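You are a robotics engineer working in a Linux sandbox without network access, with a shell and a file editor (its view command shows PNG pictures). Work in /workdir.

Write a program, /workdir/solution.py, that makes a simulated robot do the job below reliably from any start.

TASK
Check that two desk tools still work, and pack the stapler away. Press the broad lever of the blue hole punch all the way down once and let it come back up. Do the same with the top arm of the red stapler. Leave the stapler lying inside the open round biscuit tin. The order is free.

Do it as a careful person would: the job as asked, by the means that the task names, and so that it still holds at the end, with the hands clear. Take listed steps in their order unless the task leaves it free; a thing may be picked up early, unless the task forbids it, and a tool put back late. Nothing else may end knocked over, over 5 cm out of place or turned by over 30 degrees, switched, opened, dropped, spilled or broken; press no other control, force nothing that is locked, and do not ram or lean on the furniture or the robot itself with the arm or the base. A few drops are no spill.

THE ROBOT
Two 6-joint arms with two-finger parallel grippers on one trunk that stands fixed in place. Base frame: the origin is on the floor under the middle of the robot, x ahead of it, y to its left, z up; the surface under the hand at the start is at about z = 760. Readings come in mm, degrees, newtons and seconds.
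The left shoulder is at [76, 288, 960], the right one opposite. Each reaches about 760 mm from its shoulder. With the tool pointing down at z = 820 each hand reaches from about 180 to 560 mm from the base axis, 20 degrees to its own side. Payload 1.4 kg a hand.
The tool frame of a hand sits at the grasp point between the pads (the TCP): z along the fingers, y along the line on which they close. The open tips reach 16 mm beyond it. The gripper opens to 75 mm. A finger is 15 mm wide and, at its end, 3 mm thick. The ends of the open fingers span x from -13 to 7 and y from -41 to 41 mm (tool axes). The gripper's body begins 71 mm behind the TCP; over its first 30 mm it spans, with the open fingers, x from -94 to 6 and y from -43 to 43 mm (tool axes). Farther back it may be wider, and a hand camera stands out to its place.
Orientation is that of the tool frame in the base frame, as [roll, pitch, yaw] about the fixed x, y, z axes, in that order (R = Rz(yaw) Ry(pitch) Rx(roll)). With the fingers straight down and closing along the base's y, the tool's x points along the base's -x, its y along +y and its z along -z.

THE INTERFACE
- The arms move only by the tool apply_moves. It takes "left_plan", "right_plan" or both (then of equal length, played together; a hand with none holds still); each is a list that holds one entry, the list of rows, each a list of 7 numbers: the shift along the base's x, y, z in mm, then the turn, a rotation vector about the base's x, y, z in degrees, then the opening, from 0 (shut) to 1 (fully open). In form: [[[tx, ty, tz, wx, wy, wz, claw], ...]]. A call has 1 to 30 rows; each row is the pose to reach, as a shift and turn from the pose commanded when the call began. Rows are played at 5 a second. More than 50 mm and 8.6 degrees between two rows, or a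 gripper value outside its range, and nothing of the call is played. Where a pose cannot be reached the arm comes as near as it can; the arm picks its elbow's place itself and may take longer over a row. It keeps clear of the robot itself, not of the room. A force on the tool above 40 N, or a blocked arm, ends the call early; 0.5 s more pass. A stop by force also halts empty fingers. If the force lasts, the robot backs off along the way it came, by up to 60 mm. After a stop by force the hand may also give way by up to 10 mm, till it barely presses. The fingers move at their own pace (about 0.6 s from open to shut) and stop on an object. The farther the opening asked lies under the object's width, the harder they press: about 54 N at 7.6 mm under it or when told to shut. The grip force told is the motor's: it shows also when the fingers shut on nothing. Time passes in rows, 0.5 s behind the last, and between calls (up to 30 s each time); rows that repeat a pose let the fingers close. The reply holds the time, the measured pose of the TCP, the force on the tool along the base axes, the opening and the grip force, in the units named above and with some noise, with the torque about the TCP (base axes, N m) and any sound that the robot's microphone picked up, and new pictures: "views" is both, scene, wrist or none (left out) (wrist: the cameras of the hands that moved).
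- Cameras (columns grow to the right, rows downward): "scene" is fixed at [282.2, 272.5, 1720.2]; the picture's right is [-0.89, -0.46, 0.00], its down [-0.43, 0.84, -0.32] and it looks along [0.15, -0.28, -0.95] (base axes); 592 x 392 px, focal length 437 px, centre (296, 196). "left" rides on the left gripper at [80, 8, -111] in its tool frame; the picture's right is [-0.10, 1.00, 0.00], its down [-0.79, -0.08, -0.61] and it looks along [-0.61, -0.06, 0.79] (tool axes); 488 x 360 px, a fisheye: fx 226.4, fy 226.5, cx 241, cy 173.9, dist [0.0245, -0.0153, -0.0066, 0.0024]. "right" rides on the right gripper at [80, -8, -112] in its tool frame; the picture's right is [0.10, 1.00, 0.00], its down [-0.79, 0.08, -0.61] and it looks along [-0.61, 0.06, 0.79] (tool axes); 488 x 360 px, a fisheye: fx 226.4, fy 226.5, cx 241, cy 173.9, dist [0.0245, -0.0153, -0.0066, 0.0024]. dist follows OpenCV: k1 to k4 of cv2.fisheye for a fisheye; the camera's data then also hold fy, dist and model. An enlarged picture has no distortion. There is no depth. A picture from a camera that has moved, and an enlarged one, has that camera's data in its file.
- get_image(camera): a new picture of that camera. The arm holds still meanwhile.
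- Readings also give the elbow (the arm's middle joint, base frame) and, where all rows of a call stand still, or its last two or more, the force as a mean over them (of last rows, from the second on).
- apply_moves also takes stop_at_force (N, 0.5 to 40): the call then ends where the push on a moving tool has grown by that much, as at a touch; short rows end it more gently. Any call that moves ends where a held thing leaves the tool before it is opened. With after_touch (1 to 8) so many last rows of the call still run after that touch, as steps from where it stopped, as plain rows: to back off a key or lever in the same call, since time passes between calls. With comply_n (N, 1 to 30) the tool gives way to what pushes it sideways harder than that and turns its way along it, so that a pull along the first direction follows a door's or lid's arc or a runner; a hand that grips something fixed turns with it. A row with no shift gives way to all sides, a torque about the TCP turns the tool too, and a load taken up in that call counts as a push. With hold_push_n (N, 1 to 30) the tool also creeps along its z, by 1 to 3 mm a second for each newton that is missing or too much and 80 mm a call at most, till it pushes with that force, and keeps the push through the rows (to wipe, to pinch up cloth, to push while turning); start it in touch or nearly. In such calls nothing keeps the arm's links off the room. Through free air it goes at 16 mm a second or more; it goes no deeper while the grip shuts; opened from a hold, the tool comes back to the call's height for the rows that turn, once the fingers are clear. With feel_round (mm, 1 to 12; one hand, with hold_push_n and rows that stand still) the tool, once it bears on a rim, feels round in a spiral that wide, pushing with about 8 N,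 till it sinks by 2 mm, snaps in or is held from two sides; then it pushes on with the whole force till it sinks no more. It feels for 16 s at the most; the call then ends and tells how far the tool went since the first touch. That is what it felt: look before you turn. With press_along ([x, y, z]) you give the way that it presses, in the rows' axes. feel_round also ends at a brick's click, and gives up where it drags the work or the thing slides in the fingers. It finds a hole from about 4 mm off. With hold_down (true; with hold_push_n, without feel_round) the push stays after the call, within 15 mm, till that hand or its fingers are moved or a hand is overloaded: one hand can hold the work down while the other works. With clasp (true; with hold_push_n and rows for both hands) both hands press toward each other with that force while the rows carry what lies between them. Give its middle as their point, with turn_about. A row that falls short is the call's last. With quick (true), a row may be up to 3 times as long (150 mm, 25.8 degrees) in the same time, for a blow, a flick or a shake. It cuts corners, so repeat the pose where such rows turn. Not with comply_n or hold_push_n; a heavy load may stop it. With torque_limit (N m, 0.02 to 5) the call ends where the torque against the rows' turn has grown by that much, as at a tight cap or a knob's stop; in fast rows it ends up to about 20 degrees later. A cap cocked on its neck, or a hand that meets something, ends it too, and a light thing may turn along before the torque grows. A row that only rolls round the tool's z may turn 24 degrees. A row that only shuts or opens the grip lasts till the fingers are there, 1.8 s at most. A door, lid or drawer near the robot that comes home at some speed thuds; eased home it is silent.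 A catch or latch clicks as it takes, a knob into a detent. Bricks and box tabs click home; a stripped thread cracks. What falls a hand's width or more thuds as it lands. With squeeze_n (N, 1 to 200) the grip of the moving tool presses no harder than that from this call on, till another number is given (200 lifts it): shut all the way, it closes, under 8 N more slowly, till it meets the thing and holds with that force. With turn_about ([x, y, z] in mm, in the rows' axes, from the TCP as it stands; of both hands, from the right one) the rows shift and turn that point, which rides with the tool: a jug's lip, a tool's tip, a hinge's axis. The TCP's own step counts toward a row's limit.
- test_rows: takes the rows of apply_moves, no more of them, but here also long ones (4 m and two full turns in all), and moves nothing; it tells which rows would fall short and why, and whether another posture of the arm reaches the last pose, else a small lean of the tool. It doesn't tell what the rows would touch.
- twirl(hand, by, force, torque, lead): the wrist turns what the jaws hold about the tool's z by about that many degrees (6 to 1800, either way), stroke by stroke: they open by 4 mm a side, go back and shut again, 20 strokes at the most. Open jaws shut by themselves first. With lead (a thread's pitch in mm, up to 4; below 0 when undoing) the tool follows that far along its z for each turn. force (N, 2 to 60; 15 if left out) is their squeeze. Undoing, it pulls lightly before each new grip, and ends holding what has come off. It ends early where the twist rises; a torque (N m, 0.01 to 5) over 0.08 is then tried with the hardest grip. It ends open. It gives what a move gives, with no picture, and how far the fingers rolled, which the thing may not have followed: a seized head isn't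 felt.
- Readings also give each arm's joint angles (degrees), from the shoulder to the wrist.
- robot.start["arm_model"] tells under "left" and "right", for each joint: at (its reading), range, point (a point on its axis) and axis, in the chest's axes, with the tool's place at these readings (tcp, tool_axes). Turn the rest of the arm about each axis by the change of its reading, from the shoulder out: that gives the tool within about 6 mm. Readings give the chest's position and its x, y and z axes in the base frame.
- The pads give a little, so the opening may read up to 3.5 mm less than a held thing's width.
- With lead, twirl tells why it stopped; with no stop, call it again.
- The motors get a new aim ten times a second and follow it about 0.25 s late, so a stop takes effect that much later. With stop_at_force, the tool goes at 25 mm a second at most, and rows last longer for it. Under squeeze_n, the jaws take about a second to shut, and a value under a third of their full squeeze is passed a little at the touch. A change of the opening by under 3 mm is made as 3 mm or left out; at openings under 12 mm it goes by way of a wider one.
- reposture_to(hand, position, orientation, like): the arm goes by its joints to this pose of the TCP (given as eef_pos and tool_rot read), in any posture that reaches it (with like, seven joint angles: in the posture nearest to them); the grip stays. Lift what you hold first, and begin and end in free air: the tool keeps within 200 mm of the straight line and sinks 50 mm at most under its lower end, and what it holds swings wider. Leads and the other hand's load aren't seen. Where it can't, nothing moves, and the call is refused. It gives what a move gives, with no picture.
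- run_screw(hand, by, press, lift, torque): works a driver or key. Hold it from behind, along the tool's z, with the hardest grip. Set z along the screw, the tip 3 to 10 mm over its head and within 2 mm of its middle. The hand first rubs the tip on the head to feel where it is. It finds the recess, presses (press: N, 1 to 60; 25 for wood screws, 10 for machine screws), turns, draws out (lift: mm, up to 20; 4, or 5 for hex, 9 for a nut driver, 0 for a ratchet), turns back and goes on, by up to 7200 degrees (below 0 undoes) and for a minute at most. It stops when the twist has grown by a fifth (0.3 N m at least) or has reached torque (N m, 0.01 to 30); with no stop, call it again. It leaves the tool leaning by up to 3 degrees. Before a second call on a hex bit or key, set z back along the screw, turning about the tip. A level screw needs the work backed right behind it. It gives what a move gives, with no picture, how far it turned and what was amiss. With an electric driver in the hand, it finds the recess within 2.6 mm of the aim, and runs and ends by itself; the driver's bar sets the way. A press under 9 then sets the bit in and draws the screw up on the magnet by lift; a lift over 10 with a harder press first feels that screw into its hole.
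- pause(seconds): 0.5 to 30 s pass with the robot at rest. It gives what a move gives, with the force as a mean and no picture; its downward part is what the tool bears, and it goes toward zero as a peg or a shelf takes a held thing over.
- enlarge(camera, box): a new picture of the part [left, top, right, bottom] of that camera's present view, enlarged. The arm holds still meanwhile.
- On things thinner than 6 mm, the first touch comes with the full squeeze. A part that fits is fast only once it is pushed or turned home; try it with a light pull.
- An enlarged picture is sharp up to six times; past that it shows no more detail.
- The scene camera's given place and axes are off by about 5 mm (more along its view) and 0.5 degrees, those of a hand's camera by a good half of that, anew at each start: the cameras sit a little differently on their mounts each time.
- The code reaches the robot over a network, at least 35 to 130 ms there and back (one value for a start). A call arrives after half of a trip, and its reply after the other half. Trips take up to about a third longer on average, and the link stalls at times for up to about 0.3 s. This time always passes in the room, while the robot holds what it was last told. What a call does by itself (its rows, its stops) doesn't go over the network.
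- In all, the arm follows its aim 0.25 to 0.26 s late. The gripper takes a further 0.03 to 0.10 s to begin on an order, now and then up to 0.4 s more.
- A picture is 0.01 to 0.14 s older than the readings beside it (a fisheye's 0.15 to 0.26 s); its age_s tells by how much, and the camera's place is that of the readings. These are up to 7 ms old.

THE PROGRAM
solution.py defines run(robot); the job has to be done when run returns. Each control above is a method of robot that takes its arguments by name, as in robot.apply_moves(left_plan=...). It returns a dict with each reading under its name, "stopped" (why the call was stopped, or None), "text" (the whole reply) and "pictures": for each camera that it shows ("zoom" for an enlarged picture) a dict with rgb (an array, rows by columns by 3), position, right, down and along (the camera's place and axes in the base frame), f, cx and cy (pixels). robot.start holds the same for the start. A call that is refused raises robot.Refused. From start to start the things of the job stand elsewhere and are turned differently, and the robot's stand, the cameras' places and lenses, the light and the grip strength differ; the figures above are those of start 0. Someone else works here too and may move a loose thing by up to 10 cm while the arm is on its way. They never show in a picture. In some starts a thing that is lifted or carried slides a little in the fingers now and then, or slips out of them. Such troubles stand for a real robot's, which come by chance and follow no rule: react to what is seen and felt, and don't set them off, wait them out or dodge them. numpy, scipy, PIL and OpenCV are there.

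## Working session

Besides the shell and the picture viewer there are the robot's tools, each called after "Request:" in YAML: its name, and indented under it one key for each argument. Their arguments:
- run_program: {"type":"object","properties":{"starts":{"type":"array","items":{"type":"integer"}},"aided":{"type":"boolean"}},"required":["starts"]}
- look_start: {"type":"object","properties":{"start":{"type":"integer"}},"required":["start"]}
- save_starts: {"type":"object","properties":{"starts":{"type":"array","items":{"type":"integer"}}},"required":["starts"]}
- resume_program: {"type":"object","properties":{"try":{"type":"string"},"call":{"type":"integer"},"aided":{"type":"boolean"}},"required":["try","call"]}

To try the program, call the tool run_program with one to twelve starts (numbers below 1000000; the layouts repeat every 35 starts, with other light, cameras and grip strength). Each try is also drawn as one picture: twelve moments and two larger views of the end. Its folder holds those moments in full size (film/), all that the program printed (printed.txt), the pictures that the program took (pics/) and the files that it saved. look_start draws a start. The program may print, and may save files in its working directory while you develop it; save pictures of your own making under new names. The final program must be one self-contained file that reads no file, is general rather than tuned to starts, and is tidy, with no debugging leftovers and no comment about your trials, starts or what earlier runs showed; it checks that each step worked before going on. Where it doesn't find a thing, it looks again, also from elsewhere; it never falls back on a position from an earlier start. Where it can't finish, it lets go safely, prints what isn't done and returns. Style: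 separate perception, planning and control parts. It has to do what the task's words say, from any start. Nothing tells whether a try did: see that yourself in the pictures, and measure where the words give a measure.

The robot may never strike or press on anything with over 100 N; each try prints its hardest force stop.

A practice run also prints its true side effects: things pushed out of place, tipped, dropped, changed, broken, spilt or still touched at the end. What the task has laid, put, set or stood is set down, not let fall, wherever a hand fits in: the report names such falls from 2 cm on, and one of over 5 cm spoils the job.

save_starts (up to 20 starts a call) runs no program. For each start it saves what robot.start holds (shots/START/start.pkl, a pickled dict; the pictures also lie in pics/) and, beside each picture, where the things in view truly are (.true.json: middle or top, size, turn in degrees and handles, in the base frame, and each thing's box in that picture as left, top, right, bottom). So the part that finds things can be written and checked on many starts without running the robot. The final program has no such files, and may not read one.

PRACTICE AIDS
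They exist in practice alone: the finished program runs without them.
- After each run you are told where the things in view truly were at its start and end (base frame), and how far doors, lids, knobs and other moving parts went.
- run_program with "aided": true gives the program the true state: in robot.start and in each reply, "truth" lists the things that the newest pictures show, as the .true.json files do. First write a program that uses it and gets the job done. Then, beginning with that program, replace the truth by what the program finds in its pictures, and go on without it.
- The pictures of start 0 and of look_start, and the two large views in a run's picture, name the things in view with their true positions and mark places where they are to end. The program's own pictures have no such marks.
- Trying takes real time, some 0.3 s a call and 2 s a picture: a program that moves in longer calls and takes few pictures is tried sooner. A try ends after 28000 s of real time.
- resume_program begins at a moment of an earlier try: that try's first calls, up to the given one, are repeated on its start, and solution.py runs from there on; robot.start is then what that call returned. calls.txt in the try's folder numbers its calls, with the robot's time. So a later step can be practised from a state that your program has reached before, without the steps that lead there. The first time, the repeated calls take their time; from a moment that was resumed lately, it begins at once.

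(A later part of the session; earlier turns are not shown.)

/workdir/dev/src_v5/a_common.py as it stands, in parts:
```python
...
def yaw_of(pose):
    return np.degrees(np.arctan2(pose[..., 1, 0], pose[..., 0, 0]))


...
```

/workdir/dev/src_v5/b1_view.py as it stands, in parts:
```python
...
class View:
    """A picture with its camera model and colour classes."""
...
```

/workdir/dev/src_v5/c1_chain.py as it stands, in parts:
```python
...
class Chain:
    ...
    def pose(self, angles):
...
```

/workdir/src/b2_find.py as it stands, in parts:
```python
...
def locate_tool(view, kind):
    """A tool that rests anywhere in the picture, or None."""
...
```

View /workdir/runs/049_start10090/film.png

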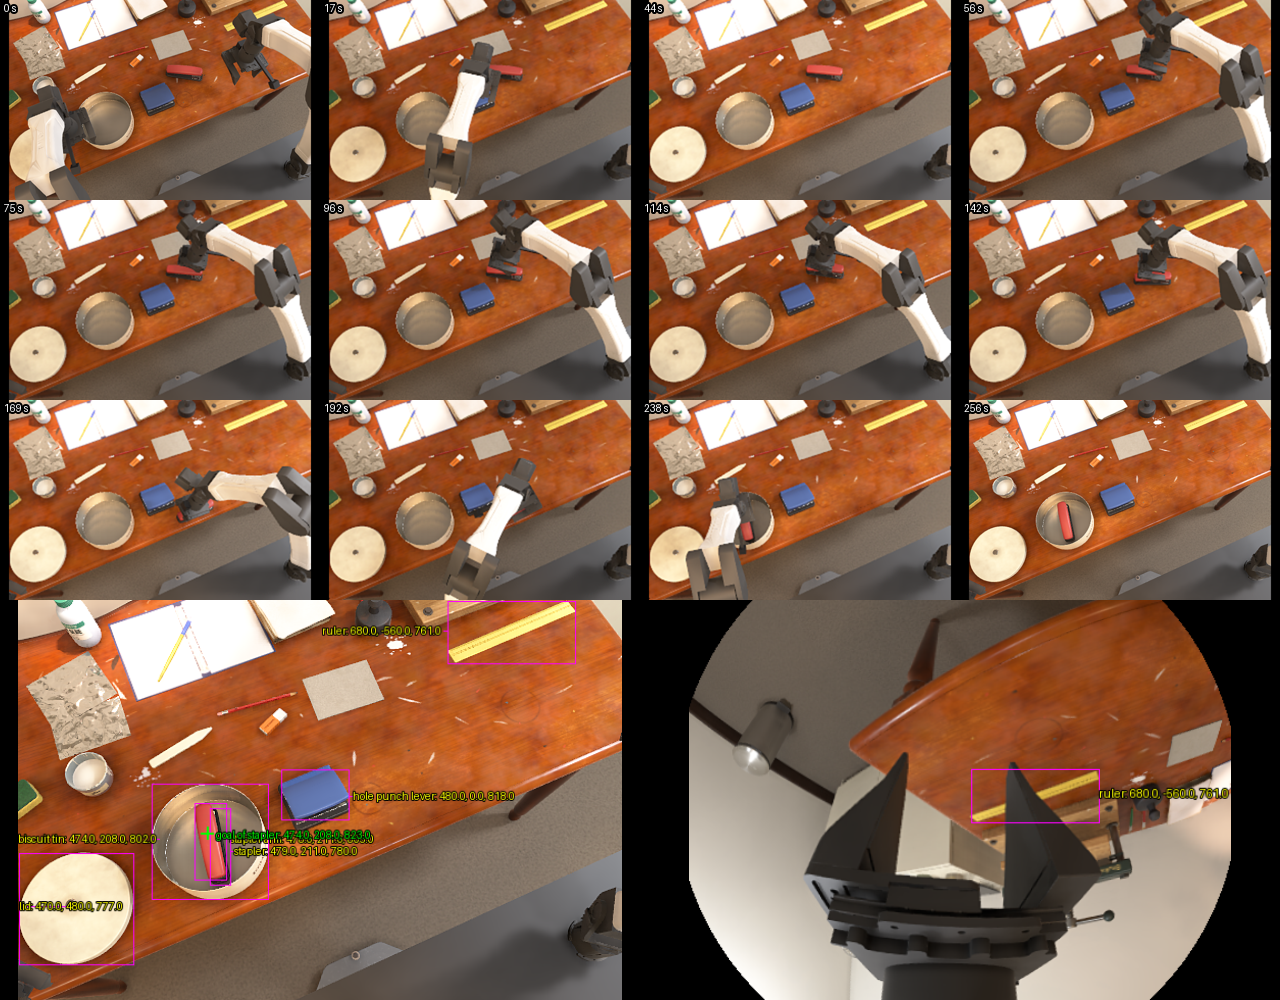

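Request:
run_program:
  starts: [10092,10093,10094,10095,10096,10097,10098,10099,10100,10101,10102,10103]

```text
start 10092: the program ran to its end; ended at 151 s after 118 calls; force stops 0; side effects: none; picture: runs/050_start10092/film.png
truly, at the start (base frame, mm): hole punch lever middle [430.0, -50.0, 818.0], turned to -0.0 degrees (shut 0.0, open 16.0); stapler arm middle [389.0, -247.0, 801.0], turned to -0.0 degrees (shut 0.0, open 9.0); stapler middle [389.0, -246.0, 776.0], turned -91.0 degrees; biscuit tin middle [423.0, 166.0, 802.0], turned 173.0 degrees; lid middle [420.0, 430.0, 777.0], turned -90.0 degrees; hole punch middle [440.0, -50.0, 779.0], turned -90.0 degrees; glue pot middle [655.0, 335.0, 783.0], turned -90.0 degrees
truly, at the end (base frame, mm): hole punch lever middle [430.0, -50.0, 818.0], turned to -0.0 degrees (shut 0.0, open 16.0); stapler arm middle [423.0, 168.0, 805.0], turned to -0.0 degrees (shut 0.0, open 9.0); stapler middle [424.0, 169.0, 780.0], turned -130.0 degrees; biscuit tin middle [423.0, 166.0, 802.0], turned 173.0 degrees; lid middle [420.0, 430.0, 777.0], turned -90.0 degrees; ruler middle [630.0, -610.0, 761.0], turned -88.0 degrees; cotton rag middle [646.0, 624.0, 770.0], its own corners [[684.0, 668.0, 761.0], [737.0, 604.0, 761.0], [581.0, 543.0, 761.0], [607.0, 651.0, 765.0]], 64% lying open; glue pot middle [655.0, 335.0, 783.0], turned -90.0 degrees
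truly, parts that move: hole punch lever turns from 0 (shut) to 16 (open) degrees: -0 at the start, -0 to 16 on the way, -0 at the end; stapler arm turns from 0 (shut) to 9 (open) degrees: -0 at the start, -0 to 9 on the way, -0 at the end
Done.

start 10093: the program ran to its end; ended at 206 s after 160 calls; force stops 0; side effects: none; picture: runs/050_start10093/film.png
truly, at the start (base frame, mm): hole punch lever middle [480.0, -100.0, 818.0], turned to -0.0 degrees (shut 0.0, open 16.0); stapler arm middle [443.0, -307.0, 801.0], turned to -0.0 degrees (shut 0.0, open 9.0); stapler middle [442.0, -306.0, 776.0], turned -32.0 degrees; biscuit tin middle [543.0, 102.0, 802.0], turned -82.0 degrees; lid middle [470.0, 380.0, 777.0], turned -90.0 degrees; hole punch middle [490.0, -100.0, 779.0], turned -90.0 degrees; grey board middle [695.0, -255.0, 761.0], turned -4.0 degrees; glue pot middle [705.0, 285.0, 783.0], turned -90.0 degrees; sponge middle [715.0, 430.0, 775.0]; eraser middle [680.0, -90.0, 766.0], turned -65.0 degrees; bone folder middle [704.0, 102.0, 763.0], turned -78.0 degrees; cotton rag middle [696.0, 574.0, 770.0], its own corners [[734.0, 618.0, 761.0], [787.0, 555.0, 761.0], [631.0, 493.0, 761.0], [657.0, 601.0, 765.0]], 64% lying open; pencil middle [735.0, -75.0, 764.0], turned -96.0 degrees; foil sheet middle [824.0, 265.0, 761.0], its own corners [[776.0, 340.0, 761.0], [773.0, 191.0, 760.0], [873.0, 189.0, 760.0], [875.0, 339.0, 761.0]], 100% lying open; iron weight middle [828.0, -388.0, 799.0], turned -90.0 degrees
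truly, at the end (base frame, mm): hole punch lever middle [480.0, -100.0, 818.0], turned to -0.0 degrees (shut 0.0, open 16.0); stapler arm middle [544.0, 105.0, 805.0], turned to -0.0 degrees (shut 0.0, open 9.0); stapler middle [545.0, 104.0, 780.0], turned 160.0 degrees; biscuit tin middle [543.0, 102.0, 802.0], turned -82.0 degrees; lid middle [470.0, 380.0, 777.0], turned -90.0 degrees
truly, parts that move: hole punch lever turns from 0 (shut) to 16 (open) degrees: -0 at the start, -0 to 16 on the way, -0 at the end; stapler arm turns from 0 (shut) to 9 (open) degrees: -0 at the start, -0 to 9 on the way, -0 at the end; front board turns from 90 (shut) to 0 (open) degrees: 0 at the start, 0 to 0 on the way, 0 at the end; cover spine turns from 90 (shut) to 0 (open) degrees: -0 at the start, -0 to -0 on the way, -0 at the end
Done.

start 10094: the program ran to its end; ended at 148 s after 119 calls; force stops 0; side effects: none; picture: runs/050_start10094/film.png
truly, at the start (base frame, mm): hole punch lever middle [480.0, -100.0, 818.0], turned to -0.0 degrees (shut 0.0, open 16.0); stapler arm middle [517.0, -268.0, 801.0], turned to -0.0 degrees (shut 0.0, open 9.0); stapler middle [517.0, -269.0, 776.0], turned 95.0 degrees; biscuit tin middle [430.0, 98.0, 802.0], turned 3.0 degrees; lid middle [470.0, 380.0, 777.0], turned -90.0 degrees; hole punch middle [490.0, -100.0, 779.0], turned -90.0 degrees; grey board middle [695.0, -255.0, 761.0], turned -4.0 degrees; glue pot middle [705.0, 285.0, 783.0], turned -90.0 degrees; sponge middle [715.0, 430.0, 775.0]; eraser middle [680.0, -90.0, 766.0], turned -65.0 degrees; bone folder middle [704.0, 102.0, 763.0], turned -78.0 degrees; cotton rag middle [696.0, 574.0, 770.0], its own corners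 [[734.0, 618.0, 761.0], [787.0, 555.0, 761.0], [631.0, 493.0, 761.0], [657.0, 601.0, 765.0]], 64% lying open; pencil middle [735.0, -75.0, 764.0], turned -96.0 degrees; foil sheet middle [824.0, 265.0, 761.0], its own corners [[776.0, 340.0, 761.0], [773.0, 191.0, 760.0], [873.0, 189.0, 760.0], [875.0, 339.0, 761.0]], 100% lying open
truly, at the end (base frame, mm): hole punch lever middle [480.0, -100.0, 818.0], turned to -0.0 degrees (shut 0.0, open 16.0); stapler arm middle [429.0, 100.0, 805.0], turned to -0.0 degrees (shut 0.0, open 9.0); stapler middle [430.0, 101.0, 780.0], turned -130.0 degrees; biscuit tin middle [430.0, 98.0, 802.0], turned 3.0 degrees; lid middle [470.0, 380.0, 777.0], turned -90.0 degrees
truly, parts that move: hole punch lever turns from 0 (shut) to 16 (open) degrees: -0 at the start, -0 to 16 on the way, -0 at the end; stapler arm turns from 0 (shut) to 9 (open) degrees: -0 at the start, -0 to 9 on the way, -0 at the end
Done.

start 10095: the program ran to its end; ended at 189 s after 144 calls; force stops 0; side effects: none; picture: runs/050_start10095/film.png
truly, at the start (base frame, mm): hole punch lever middle [530.0, -50.0, 818.0], turned to -0.0 degrees (shut 0.0, open 16.0); stapler arm middle [541.0, -200.0, 801.0], turned to -0.0 degrees (shut 0.0, open 9.0); stapler middle [540.0, -201.0, 776.0], turned 32.0 degrees; biscuit tin middle [521.0, 162.0, 802.0], turned -167.0 degrees; lid middle [520.0, 430.0, 777.0], turned -90.0 degrees; hole punch middle [540.0, -50.0, 779.0], turned -90.0 degrees; glue pot middle [755.0, 335.0, 783.0], turned -90.0 degrees; grey board middle [745.0, -205.0, 761.0], turned -4.0 degrees; bone folder middle [754.0, 152.0, 763.0], turned -78.0 degrees; sponge middle [765.0, 480.0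, 775.0]; eraser middle [730.0, -40.0, 766.0], turned -65.0 degrees
truly, at the end (base frame, mm): hole punch lever middle [530.0, -50.0, 818.0], turned to -0.0 degrees (shut 0.0, open 16.0); stapler arm middle [526.0, 165.0, 805.0], turned to -0.0 degrees (shut 0.0, open 9.0); stapler middle [524.0, 164.0, 780.0], turned 40.0 degrees; biscuit tin middle [521.0, 162.0, 802.0], turned -167.0 degrees; lid middle [520.0, 430.0, 777.0], turned -90.0 degrees
truly, parts that move: hole punch lever turns from 0 (shut) to 16 (open) degrees: -0 at the start, -0 to 16 on the way, -0 at the end; stapler arm turns from 0 (shut) to 9 (open) degrees: -0 at the start, -0 to 9 on the way, -0 at the end
Setback: the stapler is not where it was.
Done.

start 10096: the program ran to its end; ended at 374 s after 282 calls; force stops 0; side effects: none; picture: runs/050_start10096/film.png
truly, at the start (base frame, mm): hole punch lever middle [480.0, -50.0, 818.0], turned to -0.0 degrees (shut 0.0, open 16.0); stapler arm middle [494.0, -245.0, 801.0], turned to -0.0 degrees (shut 0.0, open 9.0); stapler middle [494.0, -244.0, 776.0], turned -74.0 degrees; biscuit tin middle [454.0, 203.0, 802.0], turned -82.0 degrees; lid middle [470.0, 430.0, 777.0], turned -90.0 degrees; hole punch middle [490.0, -50.0, 779.0], turned -90.0 degrees; glue pot middle [705.0, 335.0, 783.0], turned -90.0 degrees; grey board middle [695.0, -205.0, 761.0], turned -4.0 degrees; bone folder middle [704.0, 152.0, 763.0], turned -78.0 degrees; sponge middle [715.0, 480.0, 775.0]; eraser middle [680.0, -40.0, 766.0], turned -65.0 degrees; ruler middle [680.0, -610.0, 761.0], turned -88.0 degrees; iron weight middle [828.0, -338.0, 799.0], turned -90.0 degrees; foil sheet middle [824.0, 315.0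, 761.0], its own corners [[776.0, 390.0, 761.0], [773.0, 241.0, 760.0], [873.0, 239.0, 760.0], [875.0, 389.0, 761.0]], 100% lying open
truly, at the end (base frame, mm): hole punch lever middle [480.0, -50.0, 818.0], turned to -0.0 degrees (shut 0.0, open 16.0); stapler arm middle [454.0, 205.0, 805.0], turned to -0.0 degrees (shut 0.0, open 9.0); stapler middle [456.0, 205.0, 780.0], turned 169.0 degrees; biscuit tin middle [454.0, 203.0, 802.0], turned -82.0 degrees; lid middle [470.0, 430.0, 777.0], turned -90.0 degrees
truly, parts that move: hole punch lever turns from 0 (shut) to 16 (open) degrees: -0 at the start, -0 to 16 on the way, -0 at the end; stapler arm turns from 0 (shut) to 9 (open) degrees: -0 at the start, -0 to 9 on the way, -0 at the end
Setback: the stapler is not where it was.
Setback: stopped in row 5 (left hand): the held thing left the tool; the commanded pose is now the measured one.
Done.

start 10097: the program ran to its end; ended at 232 s after 175 calls; force stops 0; side effects: none; picture: runs/050_start10097/film.png
truly, at the start (base frame, mm): hole punch lever middle [480.0, -50.0, 818.0], turned to -0.0 degrees (shut 0.0, open 16.0); stapler arm middle [588.0, -207.0, 801.0], turned to -0.0 degrees (shut 0.0, open 9.0); stapler middle [588.0, -206.0, 776.0], turned -102.0 degrees; biscuit tin middle [496.0, 189.0, 802.0], turned 80.0 degrees; lid middle [470.0, 430.0, 777.0], turned -90.0 degrees; hole punch middle [490.0, -50.0, 779.0], turned -90.0 degrees; glue pot middle [705.0, 335.0, 783.0], turned -90.0 degrees; grey board middle [695.0, -205.0, 761.0], turned -4.0 degrees; bone folder middle [704.0, 152.0, 763.0], turned -78.0 degrees; sponge middle [715.0, 480.0, 775.0]; eraser middle [680.0, -40.0, 766.0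], turned -65.0 degrees; ruler middle [680.0, -610.0, 761.0], turned -88.0 degrees; iron weight middle [828.0, -338.0, 799.0], turned -90.0 degrees; foil sheet middle [824.0, 315.0, 761.0], its own corners [[776.0, 390.0, 761.0], [773.0, 241.0, 760.0], [873.0, 239.0, 760.0], [875.0, 389.0, 761.0]], 100% lying open
truly, at the end (base frame, mm): hole punch lever middle [480.0, -50.0, 818.0], turned to -0.0 degrees (shut 0.0, open 16.0); stapler arm middle [499.0, 191.0, 805.0], turned to -0.0 degrees (shut 0.0, open 9.0); stapler middle [498.0, 191.0, 780.0], turned -11.0 degrees; biscuit tin middle [496.0, 189.0, 802.0], turned 80.0 degrees; lid middle [470.0, 430.0, 777.0], turned -90.0 degrees
truly, parts that move: hole punch lever turns from 0 (shut) to 16 (open) degrees: -0 at the start, -0 to 16 on the way, -0 at the end; stapler arm turns from 0 (shut) to 9 (open) degrees: -0 at the start, -0 to 9 on the way, -0 at the end; fifth signature turns from 0 (shut) to 175 (open) degrees: -0 at the start, -0 to -0 on the way, -0 at the end; third signature turns from 0 (shut) to 175 (open) degrees: -0 at the start, -0 to -0 on the way, -0 at the end; fourth signature turns from 0 (shut) to 175 (open) degrees: -0 at the start, -0 to -0 on the way, -0 at the end; second signature turns from 0 (shut) to 175 (open) degrees: -0 at the start, -0 to -0 on the way, -0 at the end; cover spine turns from 90 (shut) to 0 (open) degrees: -0 at the start, -0 to -0 on the way, -0 at the end
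Setback: the stapler is not where it was.
Done.

start 10098: the program ran to its end; ended at 266 s after 206 calls; force stops 0; side effects: none; picture: runs/050_start10098/film.png
truly, at the start (base frame, mm): hole punch lever middle [480.0, -100.0, 818.0], turned to -0.0 degrees (shut 0.0, open 16.0); stapler arm middle [523.0, -306.0, 801.0], turned to -0.0 degrees (shut 0.0, open 9.0); stapler middle [523.0, -304.0, 776.0], turned -86.0 degrees; biscuit tin middle [474.0, 123.0, 802.0], turned -161.0 degrees; lid middle [470.0, 380.0, 777.0], turned -90.0 degrees; hole punch middle [490.0, -100.0, 779.0], turned -90.0 degrees
truly, at the end (base frame, mm): hole punch lever middle [480.0, -100.0, 818.0], turned to -0.0 degrees (shut 0.0, open 16.0); stapler arm middle [477.0, 125.0, 805.0], turned to -0.0 degrees (shut 0.0, open 9.0); stapler middle [476.0, 124.0, 780.0], turned 51.0 degrees; biscuit tin middle [474.0, 123.0, 802.0], turned -161.0 degrees; lid middle [470.0, 380.0, 777.0], turned -90.0 degrees
truly, parts that move: hole punch lever turns from 0 (shut) to 16 (open) degrees: -0 at the start, -0 to 16 on the way, -0 at the end; stapler arm turns from 0 (shut) to 9 (open) degrees: -0 at the start, -0 to 9 on the way, -0 at the end
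Setback: the stapler has slid down in the fingers.
Done.

start 10099: the program ran to its end; ended at 231 s after 174 calls; force stops 0; side effects: none; picture: runs/050_start10099/film.png
truly, at the start (base frame, mm): hole punch lever middle [480.0, 0.0, 818.0], turned to -0.0 degrees (shut 0.0, open 16.0); stapler arm middle [415.0, -195.0, 801.0], turned to -0.0 degrees (shut 0.0, open 9.0); stapler middle [415.0, -194.0, 776.0], turned -87.0 degrees; biscuit tin middle [464.0, 249.0, 802.0], turned -9.0 degrees; hole punch middle [490.0, 0.0, 779.0], turned -90.0 degrees; grey board middle [695.0, -155.0, 761.0], turned -4.0 degrees; ruler middle [680.0, -560.0, 761.0], turned -88.0 degrees; eraser middle [680.0, 10.0, 766.0], turned -65.0 degrees; iron weight middle [828.0, -288.0, 799.0], turned -90.0 degrees
truly, at the end (base frame, mm): hole punch lever middle [480.0, 0.0, 818.0], turned to -0.0 degrees (shut 0.0, open 16.0); stapler arm middle [470.0, 253.0, 805.0], turned to -0.0 degrees (shut 0.0, open 9.0); stapler middle [469.0, 254.0, 780.0], turned -10.0 degrees; biscuit tin middle [464.0, 249.0, 802.0], turned -9.0 degrees; lid middle [470.0, 480.0, 777.0], turned -90.0 degrees; ruler middle [680.0, -560.0, 761.0], turned -88.0 degrees
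truly, parts that move: hole punch lever turns from 0 (shut) to 16 (open) degrees: -0 at the start, -0 to 16 on the way, -0 at the end; stapler arm turns from 0 (shut) to 9 (open) degrees: -0 at the start, -0 to 9 on the way, -0 at the end
Setback: the stapler is not where it was.
Done.

start 10100: the program ran to its end; ended at 241 s after 181 calls; force stops 0; side effects: none; picture: runs/050_start10100/film.png
truly, at the start (base frame, mm): hole punch lever middle [530.0, -50.0, 818.0], turned to -0.0 degrees (shut 0.0, open 16.0); stapler arm middle [472.0, -349.0, 801.0], turned to -0.0 degrees (shut 0.0, open 9.0); stapler middle [472.0, -350.0, 776.0], turned 93.0 degrees; biscuit tin middle [504.0, 185.0, 802.0], turned -24.0 degrees; lid middle [520.0, 430.0, 777.0], turned -90.0 degrees; hole punch middle [540.0, -50.0, 779.0], turned -90.0 degrees
truly, at the end (base frame, mm): hole punch lever middle [530.0, -50.0, 818.0], turned to -0.0 degrees (shut 0.0, open 16.0); stapler arm middle [507.0, 187.0, 805.0], turned to -0.0 degrees (shut 0.0, open 9.0); stapler middle [506.0, 188.0, 780.0], turned -11.0 degrees; biscuit tin middle [504.0, 185.0, 802.0], turned -24.0 degrees; lid middle [520.0, 430.0, 777.0], turned -90.0 degrees
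truly, parts that move: hole punch lever turns from 0 (shut) to 16 (open) degrees: -0 at the start, -0 to 16 on the way, -0 at the end; stapler arm turns from 0 (shut) to 9 (open) degrees: -0 at the start, -0 to 9 on the way, -0 at the end
Setback: the stapler is not where it was.
Done.

start 10101: the program ran to its end; ended at 229 s after 181 calls; force stops 0; side effects: none; picture: runs/050_start10101/film.png
truly, at the start (base frame, mm): hole punch lever middle [530.0, -100.0, 818.0], turned to -0.0 degrees (shut 0.0, open 16.0); stapler arm middle [567.0, -325.0, 801.0], turned to -0.0 degrees (shut 0.0, open 9.0); stapler middle [568.0, -325.0, 776.0], turned -178.0 degrees; biscuit tin middle [578.0, 122.0, 802.0], turned -81.0 degrees; lid middle [520.0, 380.0, 777.0], turned -90.0 degrees; hole punch middle [540.0, -100.0, 779.0], turned -90.0 degrees; glue pot middle [755.0, 285.0, 783.0], turned -90.0 degrees; grey board middle [745.0, -255.0, 761.0], turned -4.0 degrees; sponge middle [765.0, 430.0, 775.0]; eraser middle [730.0, -90.0, 766.0], turned -65.0 degrees; bone folder middle [754.0, 102.0, 763.0], turned -78.0 degrees
truly, at the end (base frame, mm): hole punch lever middle [530.0, -100.0, 818.0], turned to -0.0 degrees (shut 0.0, open 16.0); stapler arm middle [582.0, 124.0, 805.0], turned to -0.0 degrees (shut 0.0, open 9.0); stapler middle [581.0, 124.0, 780.0], turned -20.0 degrees; biscuit tin middle [578.0, 122.0, 802.0], turned -81.0 degrees; lid middle [520.0, 380.0, 777.0], turned -90.0 degrees
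truly, parts that move: hole punch lever turns from 0 (shut) to 16 (open) degrees: -0 at the start, -0 to 16 on the way, -0 at the end; stapler arm turns from 0 (shut) to 9 (open) degrees: -0 at the start, -0 to 9 on the way, -0 at the end; fifth signature turns from 0 (shut) to 175 (open) degrees: -0 at the start, -0 to -0 on the way, -0 at the end; third signature turns from 0 (shut) to 175 (open) degrees: -0 at the start, -0 to -0 on the way, -0 at the end; fourth signature turns from 0 (shut) to 175 (open) degrees: -0 at the start, -0 to -0 on the way, -0 at the end; front board turns from 90 (shut) to 0 (open) degrees: 0 at the start, 0 to 0 on the way, 0 at the end; cover spine turns from 90 (shut) to 0 (open) degrees: -0 at the start, -0 to -0 on the way, -0 at the end
Setback: the stapler is not where it was.
Done.

start 10102: the program ran to its end; ended at 150 s after 119 calls; force stops 0; side effects: none; picture: runs/050_start10102/film.png
truly, at the start (base frame, mm): hole punch lever middle [430.0, -100.0, 818.0], turned to -0.0 degrees (shut 0.0, open 16.0); stapler arm middle [497.0, -285.0, 801.0], turned to -0.0 degrees (shut 0.0, open 9.0); stapler middle [497.0, -286.0, 776.0], turned 86.0 degrees; biscuit tin middle [409.0, 92.0, 802.0], turned -106.0 degrees; lid middle [420.0, 380.0, 777.0], turned -90.0 degrees; hole punch middle [440.0, -100.0, 779.0], turned -90.0 degrees; glue pot middle [655.0, 285.0, 783.0], turned -90.0 degrees
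truly, at the end (base frame, mm): hole punch lever middle [430.0, -100.0, 818.0], turned to -0.0 degrees (shut 0.0, open 16.0); stapler arm middle [410.0, 92.0, 805.0], turned to -0.0 degrees (shut 0.0, open 9.0); stapler middle [409.0, 91.0, 780.0], turned 50.0 degrees; biscuit tin middle [409.0, 92.0, 802.0], turned -106.0 degrees; lid middle [420.0, 380.0, 777.0], turned -90.0 degrees; cotton rag middle [646.0, 574.0, 770.0], its own corners [[684.0, 618.0, 761.0], [737.0, 554.0, 761.0], [581.0, 493.0, 761.0], [607.0, 601.0, 765.0]], 64% lying open; sponge middle [665.0, 430.0, 775.0]; ruler middle [630.0, -660.0, 761.0], turned -88.0 degrees
truly, parts that move: hole punch lever turns from 0 (shut) to 16 (open) degrees: -0 at the start, -0 to 16 on the way, -0 at the end; stapler arm turns from 0 (shut) to 9 (open) degrees: -0 at the start, -0 to 9 on the way, -0 at the end; fifth signature turns from 0 (shut) to 175 (open) degrees: -0 at the start, -0 to -0 on the way, -0 at the end; third signature turns from 0 (shut) to 175 (open) degrees: -0 at the start, -0 to -0 on the way, -0 at the end
Done.

start 10103: the program ran to its end; ended at 212 s after 162 calls; force stops 0; side effects: none; picture: runs/050_start10103/film.png
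truly, at the start (base frame, mm): hole punch lever middle [480.0, 0.0, 818.0], turned to -0.0 degrees (shut 0.0, open 16.0); stapler arm middle [511.0, -275.0, 801.0], turned to -0.0 degrees (shut 0.0, open 9.0); stapler middle [510.0, -274.0, 776.0], turned -52.0 degrees; biscuit tin middle [467.0, 224.0, 802.0], turned -128.0 degrees; lid middle [470.0, 480.0, 777.0], turned -90.0 degrees; hole punch middle [490.0, 0.0, 779.0], turned -90.0 degrees; glue pot middle [705.0, 385.0, 783.0], turned -90.0 degrees; bone folder middle [704.0, 202.0, 763.0], turned -78.0 degrees; grey board middle [695.0, -155.0, 761.0], turned -4.0 degrees; ruler middle [680.0, -560.0, 761.0], turned -88.0 degrees; sponge middle [715.0, 530.0, 775.0]; eraser middle [680.0, 10.0, 766.0], turned -65.0 degrees; iron weight middle [828.0, -288.0, 799.0], turned -90.0 degrees; foil sheet middle [824.0, 365.0, 761.0], its own corners [[776.0, 440.0, 761.0], [773.0, 291.0, 760.0], [873.0, 289.0, 760.0], [875.0, 439.0, 761.0]], 100% lying open
truly, at the end (base frame, mm): hole punch lever middle [480.0, 0.0, 818.0], turned to -0.0 degrees (shut 0.0, open 16.0); stapler arm middle [474.0, 227.0, 805.0], turned to -0.0 degrees (shut 0.0, open 9.0); stapler middle [476.0, 227.0, 780.0], turned 171.0 degrees; biscuit tin middle [467.0, 224.0, 802.0], turned -128.0 degrees; lid middle [470.0, 480.0, 777.0], turned -90.0 degrees; ruler middle [680.0, -560.0, 761.0], turned -88.0 degrees
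truly, parts that move: hole punch lever turns from 0 (shut) to 16 (open) degrees: -0 at the start, -0 to 16 on the way, -0 at the end; stapler arm turns from 0 (shut) to 9 (open) degrees: -0 at the start, -0 to 9 on the way, -0 at the end
Done.
```

View /workdir/runs/050_start10096/film.png

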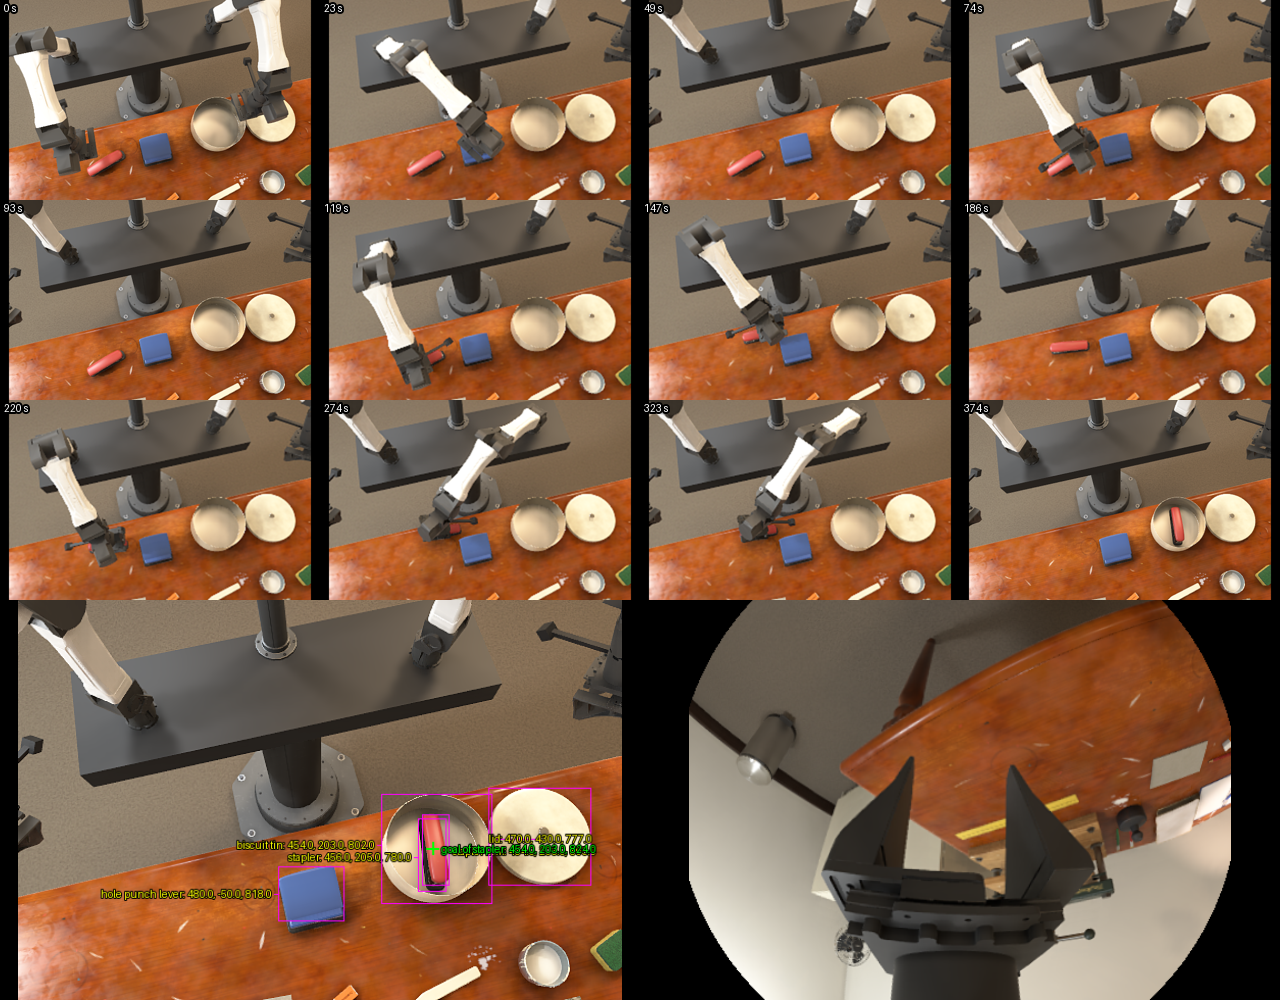

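```bash
cd /workdir; cat > dev/t36.py <<'E'
import sys, glob, json, os
sys.path.insert(0,'/workdir/dev')
import numpy as np, final_v6 as S
from PIL import Image
for run in sys.argv[1:]:
    print(run)
    D=f'/workdir/runs/{run}/pics/'
    for f in sorted(glob.glob(D+'*_zoom.png')):
        p=json.load(open(f[:-4]+'.json')); p['rgb']=np.array(Image.open(f).convert('RGB'))
        n=int(os.path.basename(f)[:3])
        if os.path.exists(D+f'{n-1:03d}_scene.png'): continue
        s=S.locate_tool(S.View(p),S.STAPLER)
        print('  ',os.path.basename(f),None if s is None else (s.pose[:2,3].round().tolist(),round(float(S.yaw_of(s.pose))),s.tool.resting_on))
E
python3 dev/t36.py 050_start10095 050_start10096 050_start10097 050_start10099 050_start10100 050_start10101 049_start10090 049_start10091
```

```text
050_start10095
   005_zoom.png ([547.0, -208.0], -148, 'foot')
   038_zoom.png ([547.0, -208.0], -148, 'foot')
   064_zoom.png ([499.0, -232.0], -148, 'foot')
   098_zoom.png ([499.0, -232.0], -148, 'foot')
   170_zoom.png ([529.0, 159.0], -140, 'foot')
050_start10096
   005_zoom.png ([490.0, -237.0], 106, 'foot')
   045_zoom.png ([490.0, -236.0], 106, 'foot')
   084_zoom.png ([490.0, -237.0], 106, 'foot')
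   139_zoom.png ([398.0, -161.0], -90, 'foot')
   164_zoom.png ([433.0, -214.0], -97, 'foot')
   215_zoom.png ([388.0, -155.0], -90, 'foot')
   251_zoom.png ([389.0, -170.0], -90, 'foot')
   319_zoom.png ([452.0, 214.0], -11, 'foot')
050_start10097
   005_zoom.png ([591.0, -203.0], 78, 'foot')
   038_zoom.png ([591.0, -203.0], 78, 'foot')
   055_zoom.png ([600.0, -145.0], 78, 'foot')
   089_zoom.png ([600.0, -145.0], 78, 'foot')
   139_zoom.png ([398.0, -173.0], 90, 'foot')
   204_zoom.png ([502.0, 195.0], 169, 'foot')
050_start10099
   006_zoom.png ([423.0, -188.0], 93, 'foot')
   043_zoom.png ([423.0, -188.0], 93, 'foot')
   077_zoom.png ([423.0, -188.0], 93, 'foot')
   121_zoom.png ([424.0, -167.0], 100, 'foot')
   135_zoom.png ([399.0, -92.0], 99, 'foot')
   203_zoom.png ([478.0, 261.0], 171, 'foot')
050_start10100
   006_zoom.png ([480.0, -343.0], -86, 'foot')
   041_zoom.png ([480.0, -343.0], -86, 'foot')
   075_zoom.png ([480.0, -343.0], -86, 'foot')
   129_zoom.png ([427.0, -155.0], 89, 'foot')
   150_zoom.png ([432.0, -203.0], 90, 'foot')
   212_zoom.png ([511.0, 200.0], 170, 'foot')
050_start10101
   005_zoom.png ([571.0, -324.0], 3, 'foot')
   041_zoom.png ([571.0, -324.0], 3, 'foot')
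   066_zoom.png ([520.0, -340.0], 5, 'foot')
   100_zoom.png ([520.0, -340.0], 5, 'foot')
   148_zoom.png ([431.0, 18.0], 89, 'foot')
   210_zoom.png ([584.0, 126.0], 160, 'foot')
049_start10090
   005_zoom.png ([535.0, -147.0], -123, 'foot')
   038_zoom.png ([535.0, -147.0], -123, 'foot')
   073_zoom.png ([535.0, -147.0], -123, 'foot')
   111_zoom.png ([497.0, -165.0], -114, 'foot')
   158_zoom.png ([373.0, -116.0], -90, 'foot')
   220_zoom.png ([470.0, 210.0], -10, 'foot')
049_start10091
   006_zoom.png ([416.0, -287.0], -67, 'foot')
   041_zoom.png ([416.0, -287.0], -67, 'foot')
   076_zoom.png ([416.0, -287.0], -67, 'foot')
   109_zoom.png ([431.0, -319.0], -64, 'foot')
   176_zoom.png ([430.0, 145.0], 49, 'foot')
```

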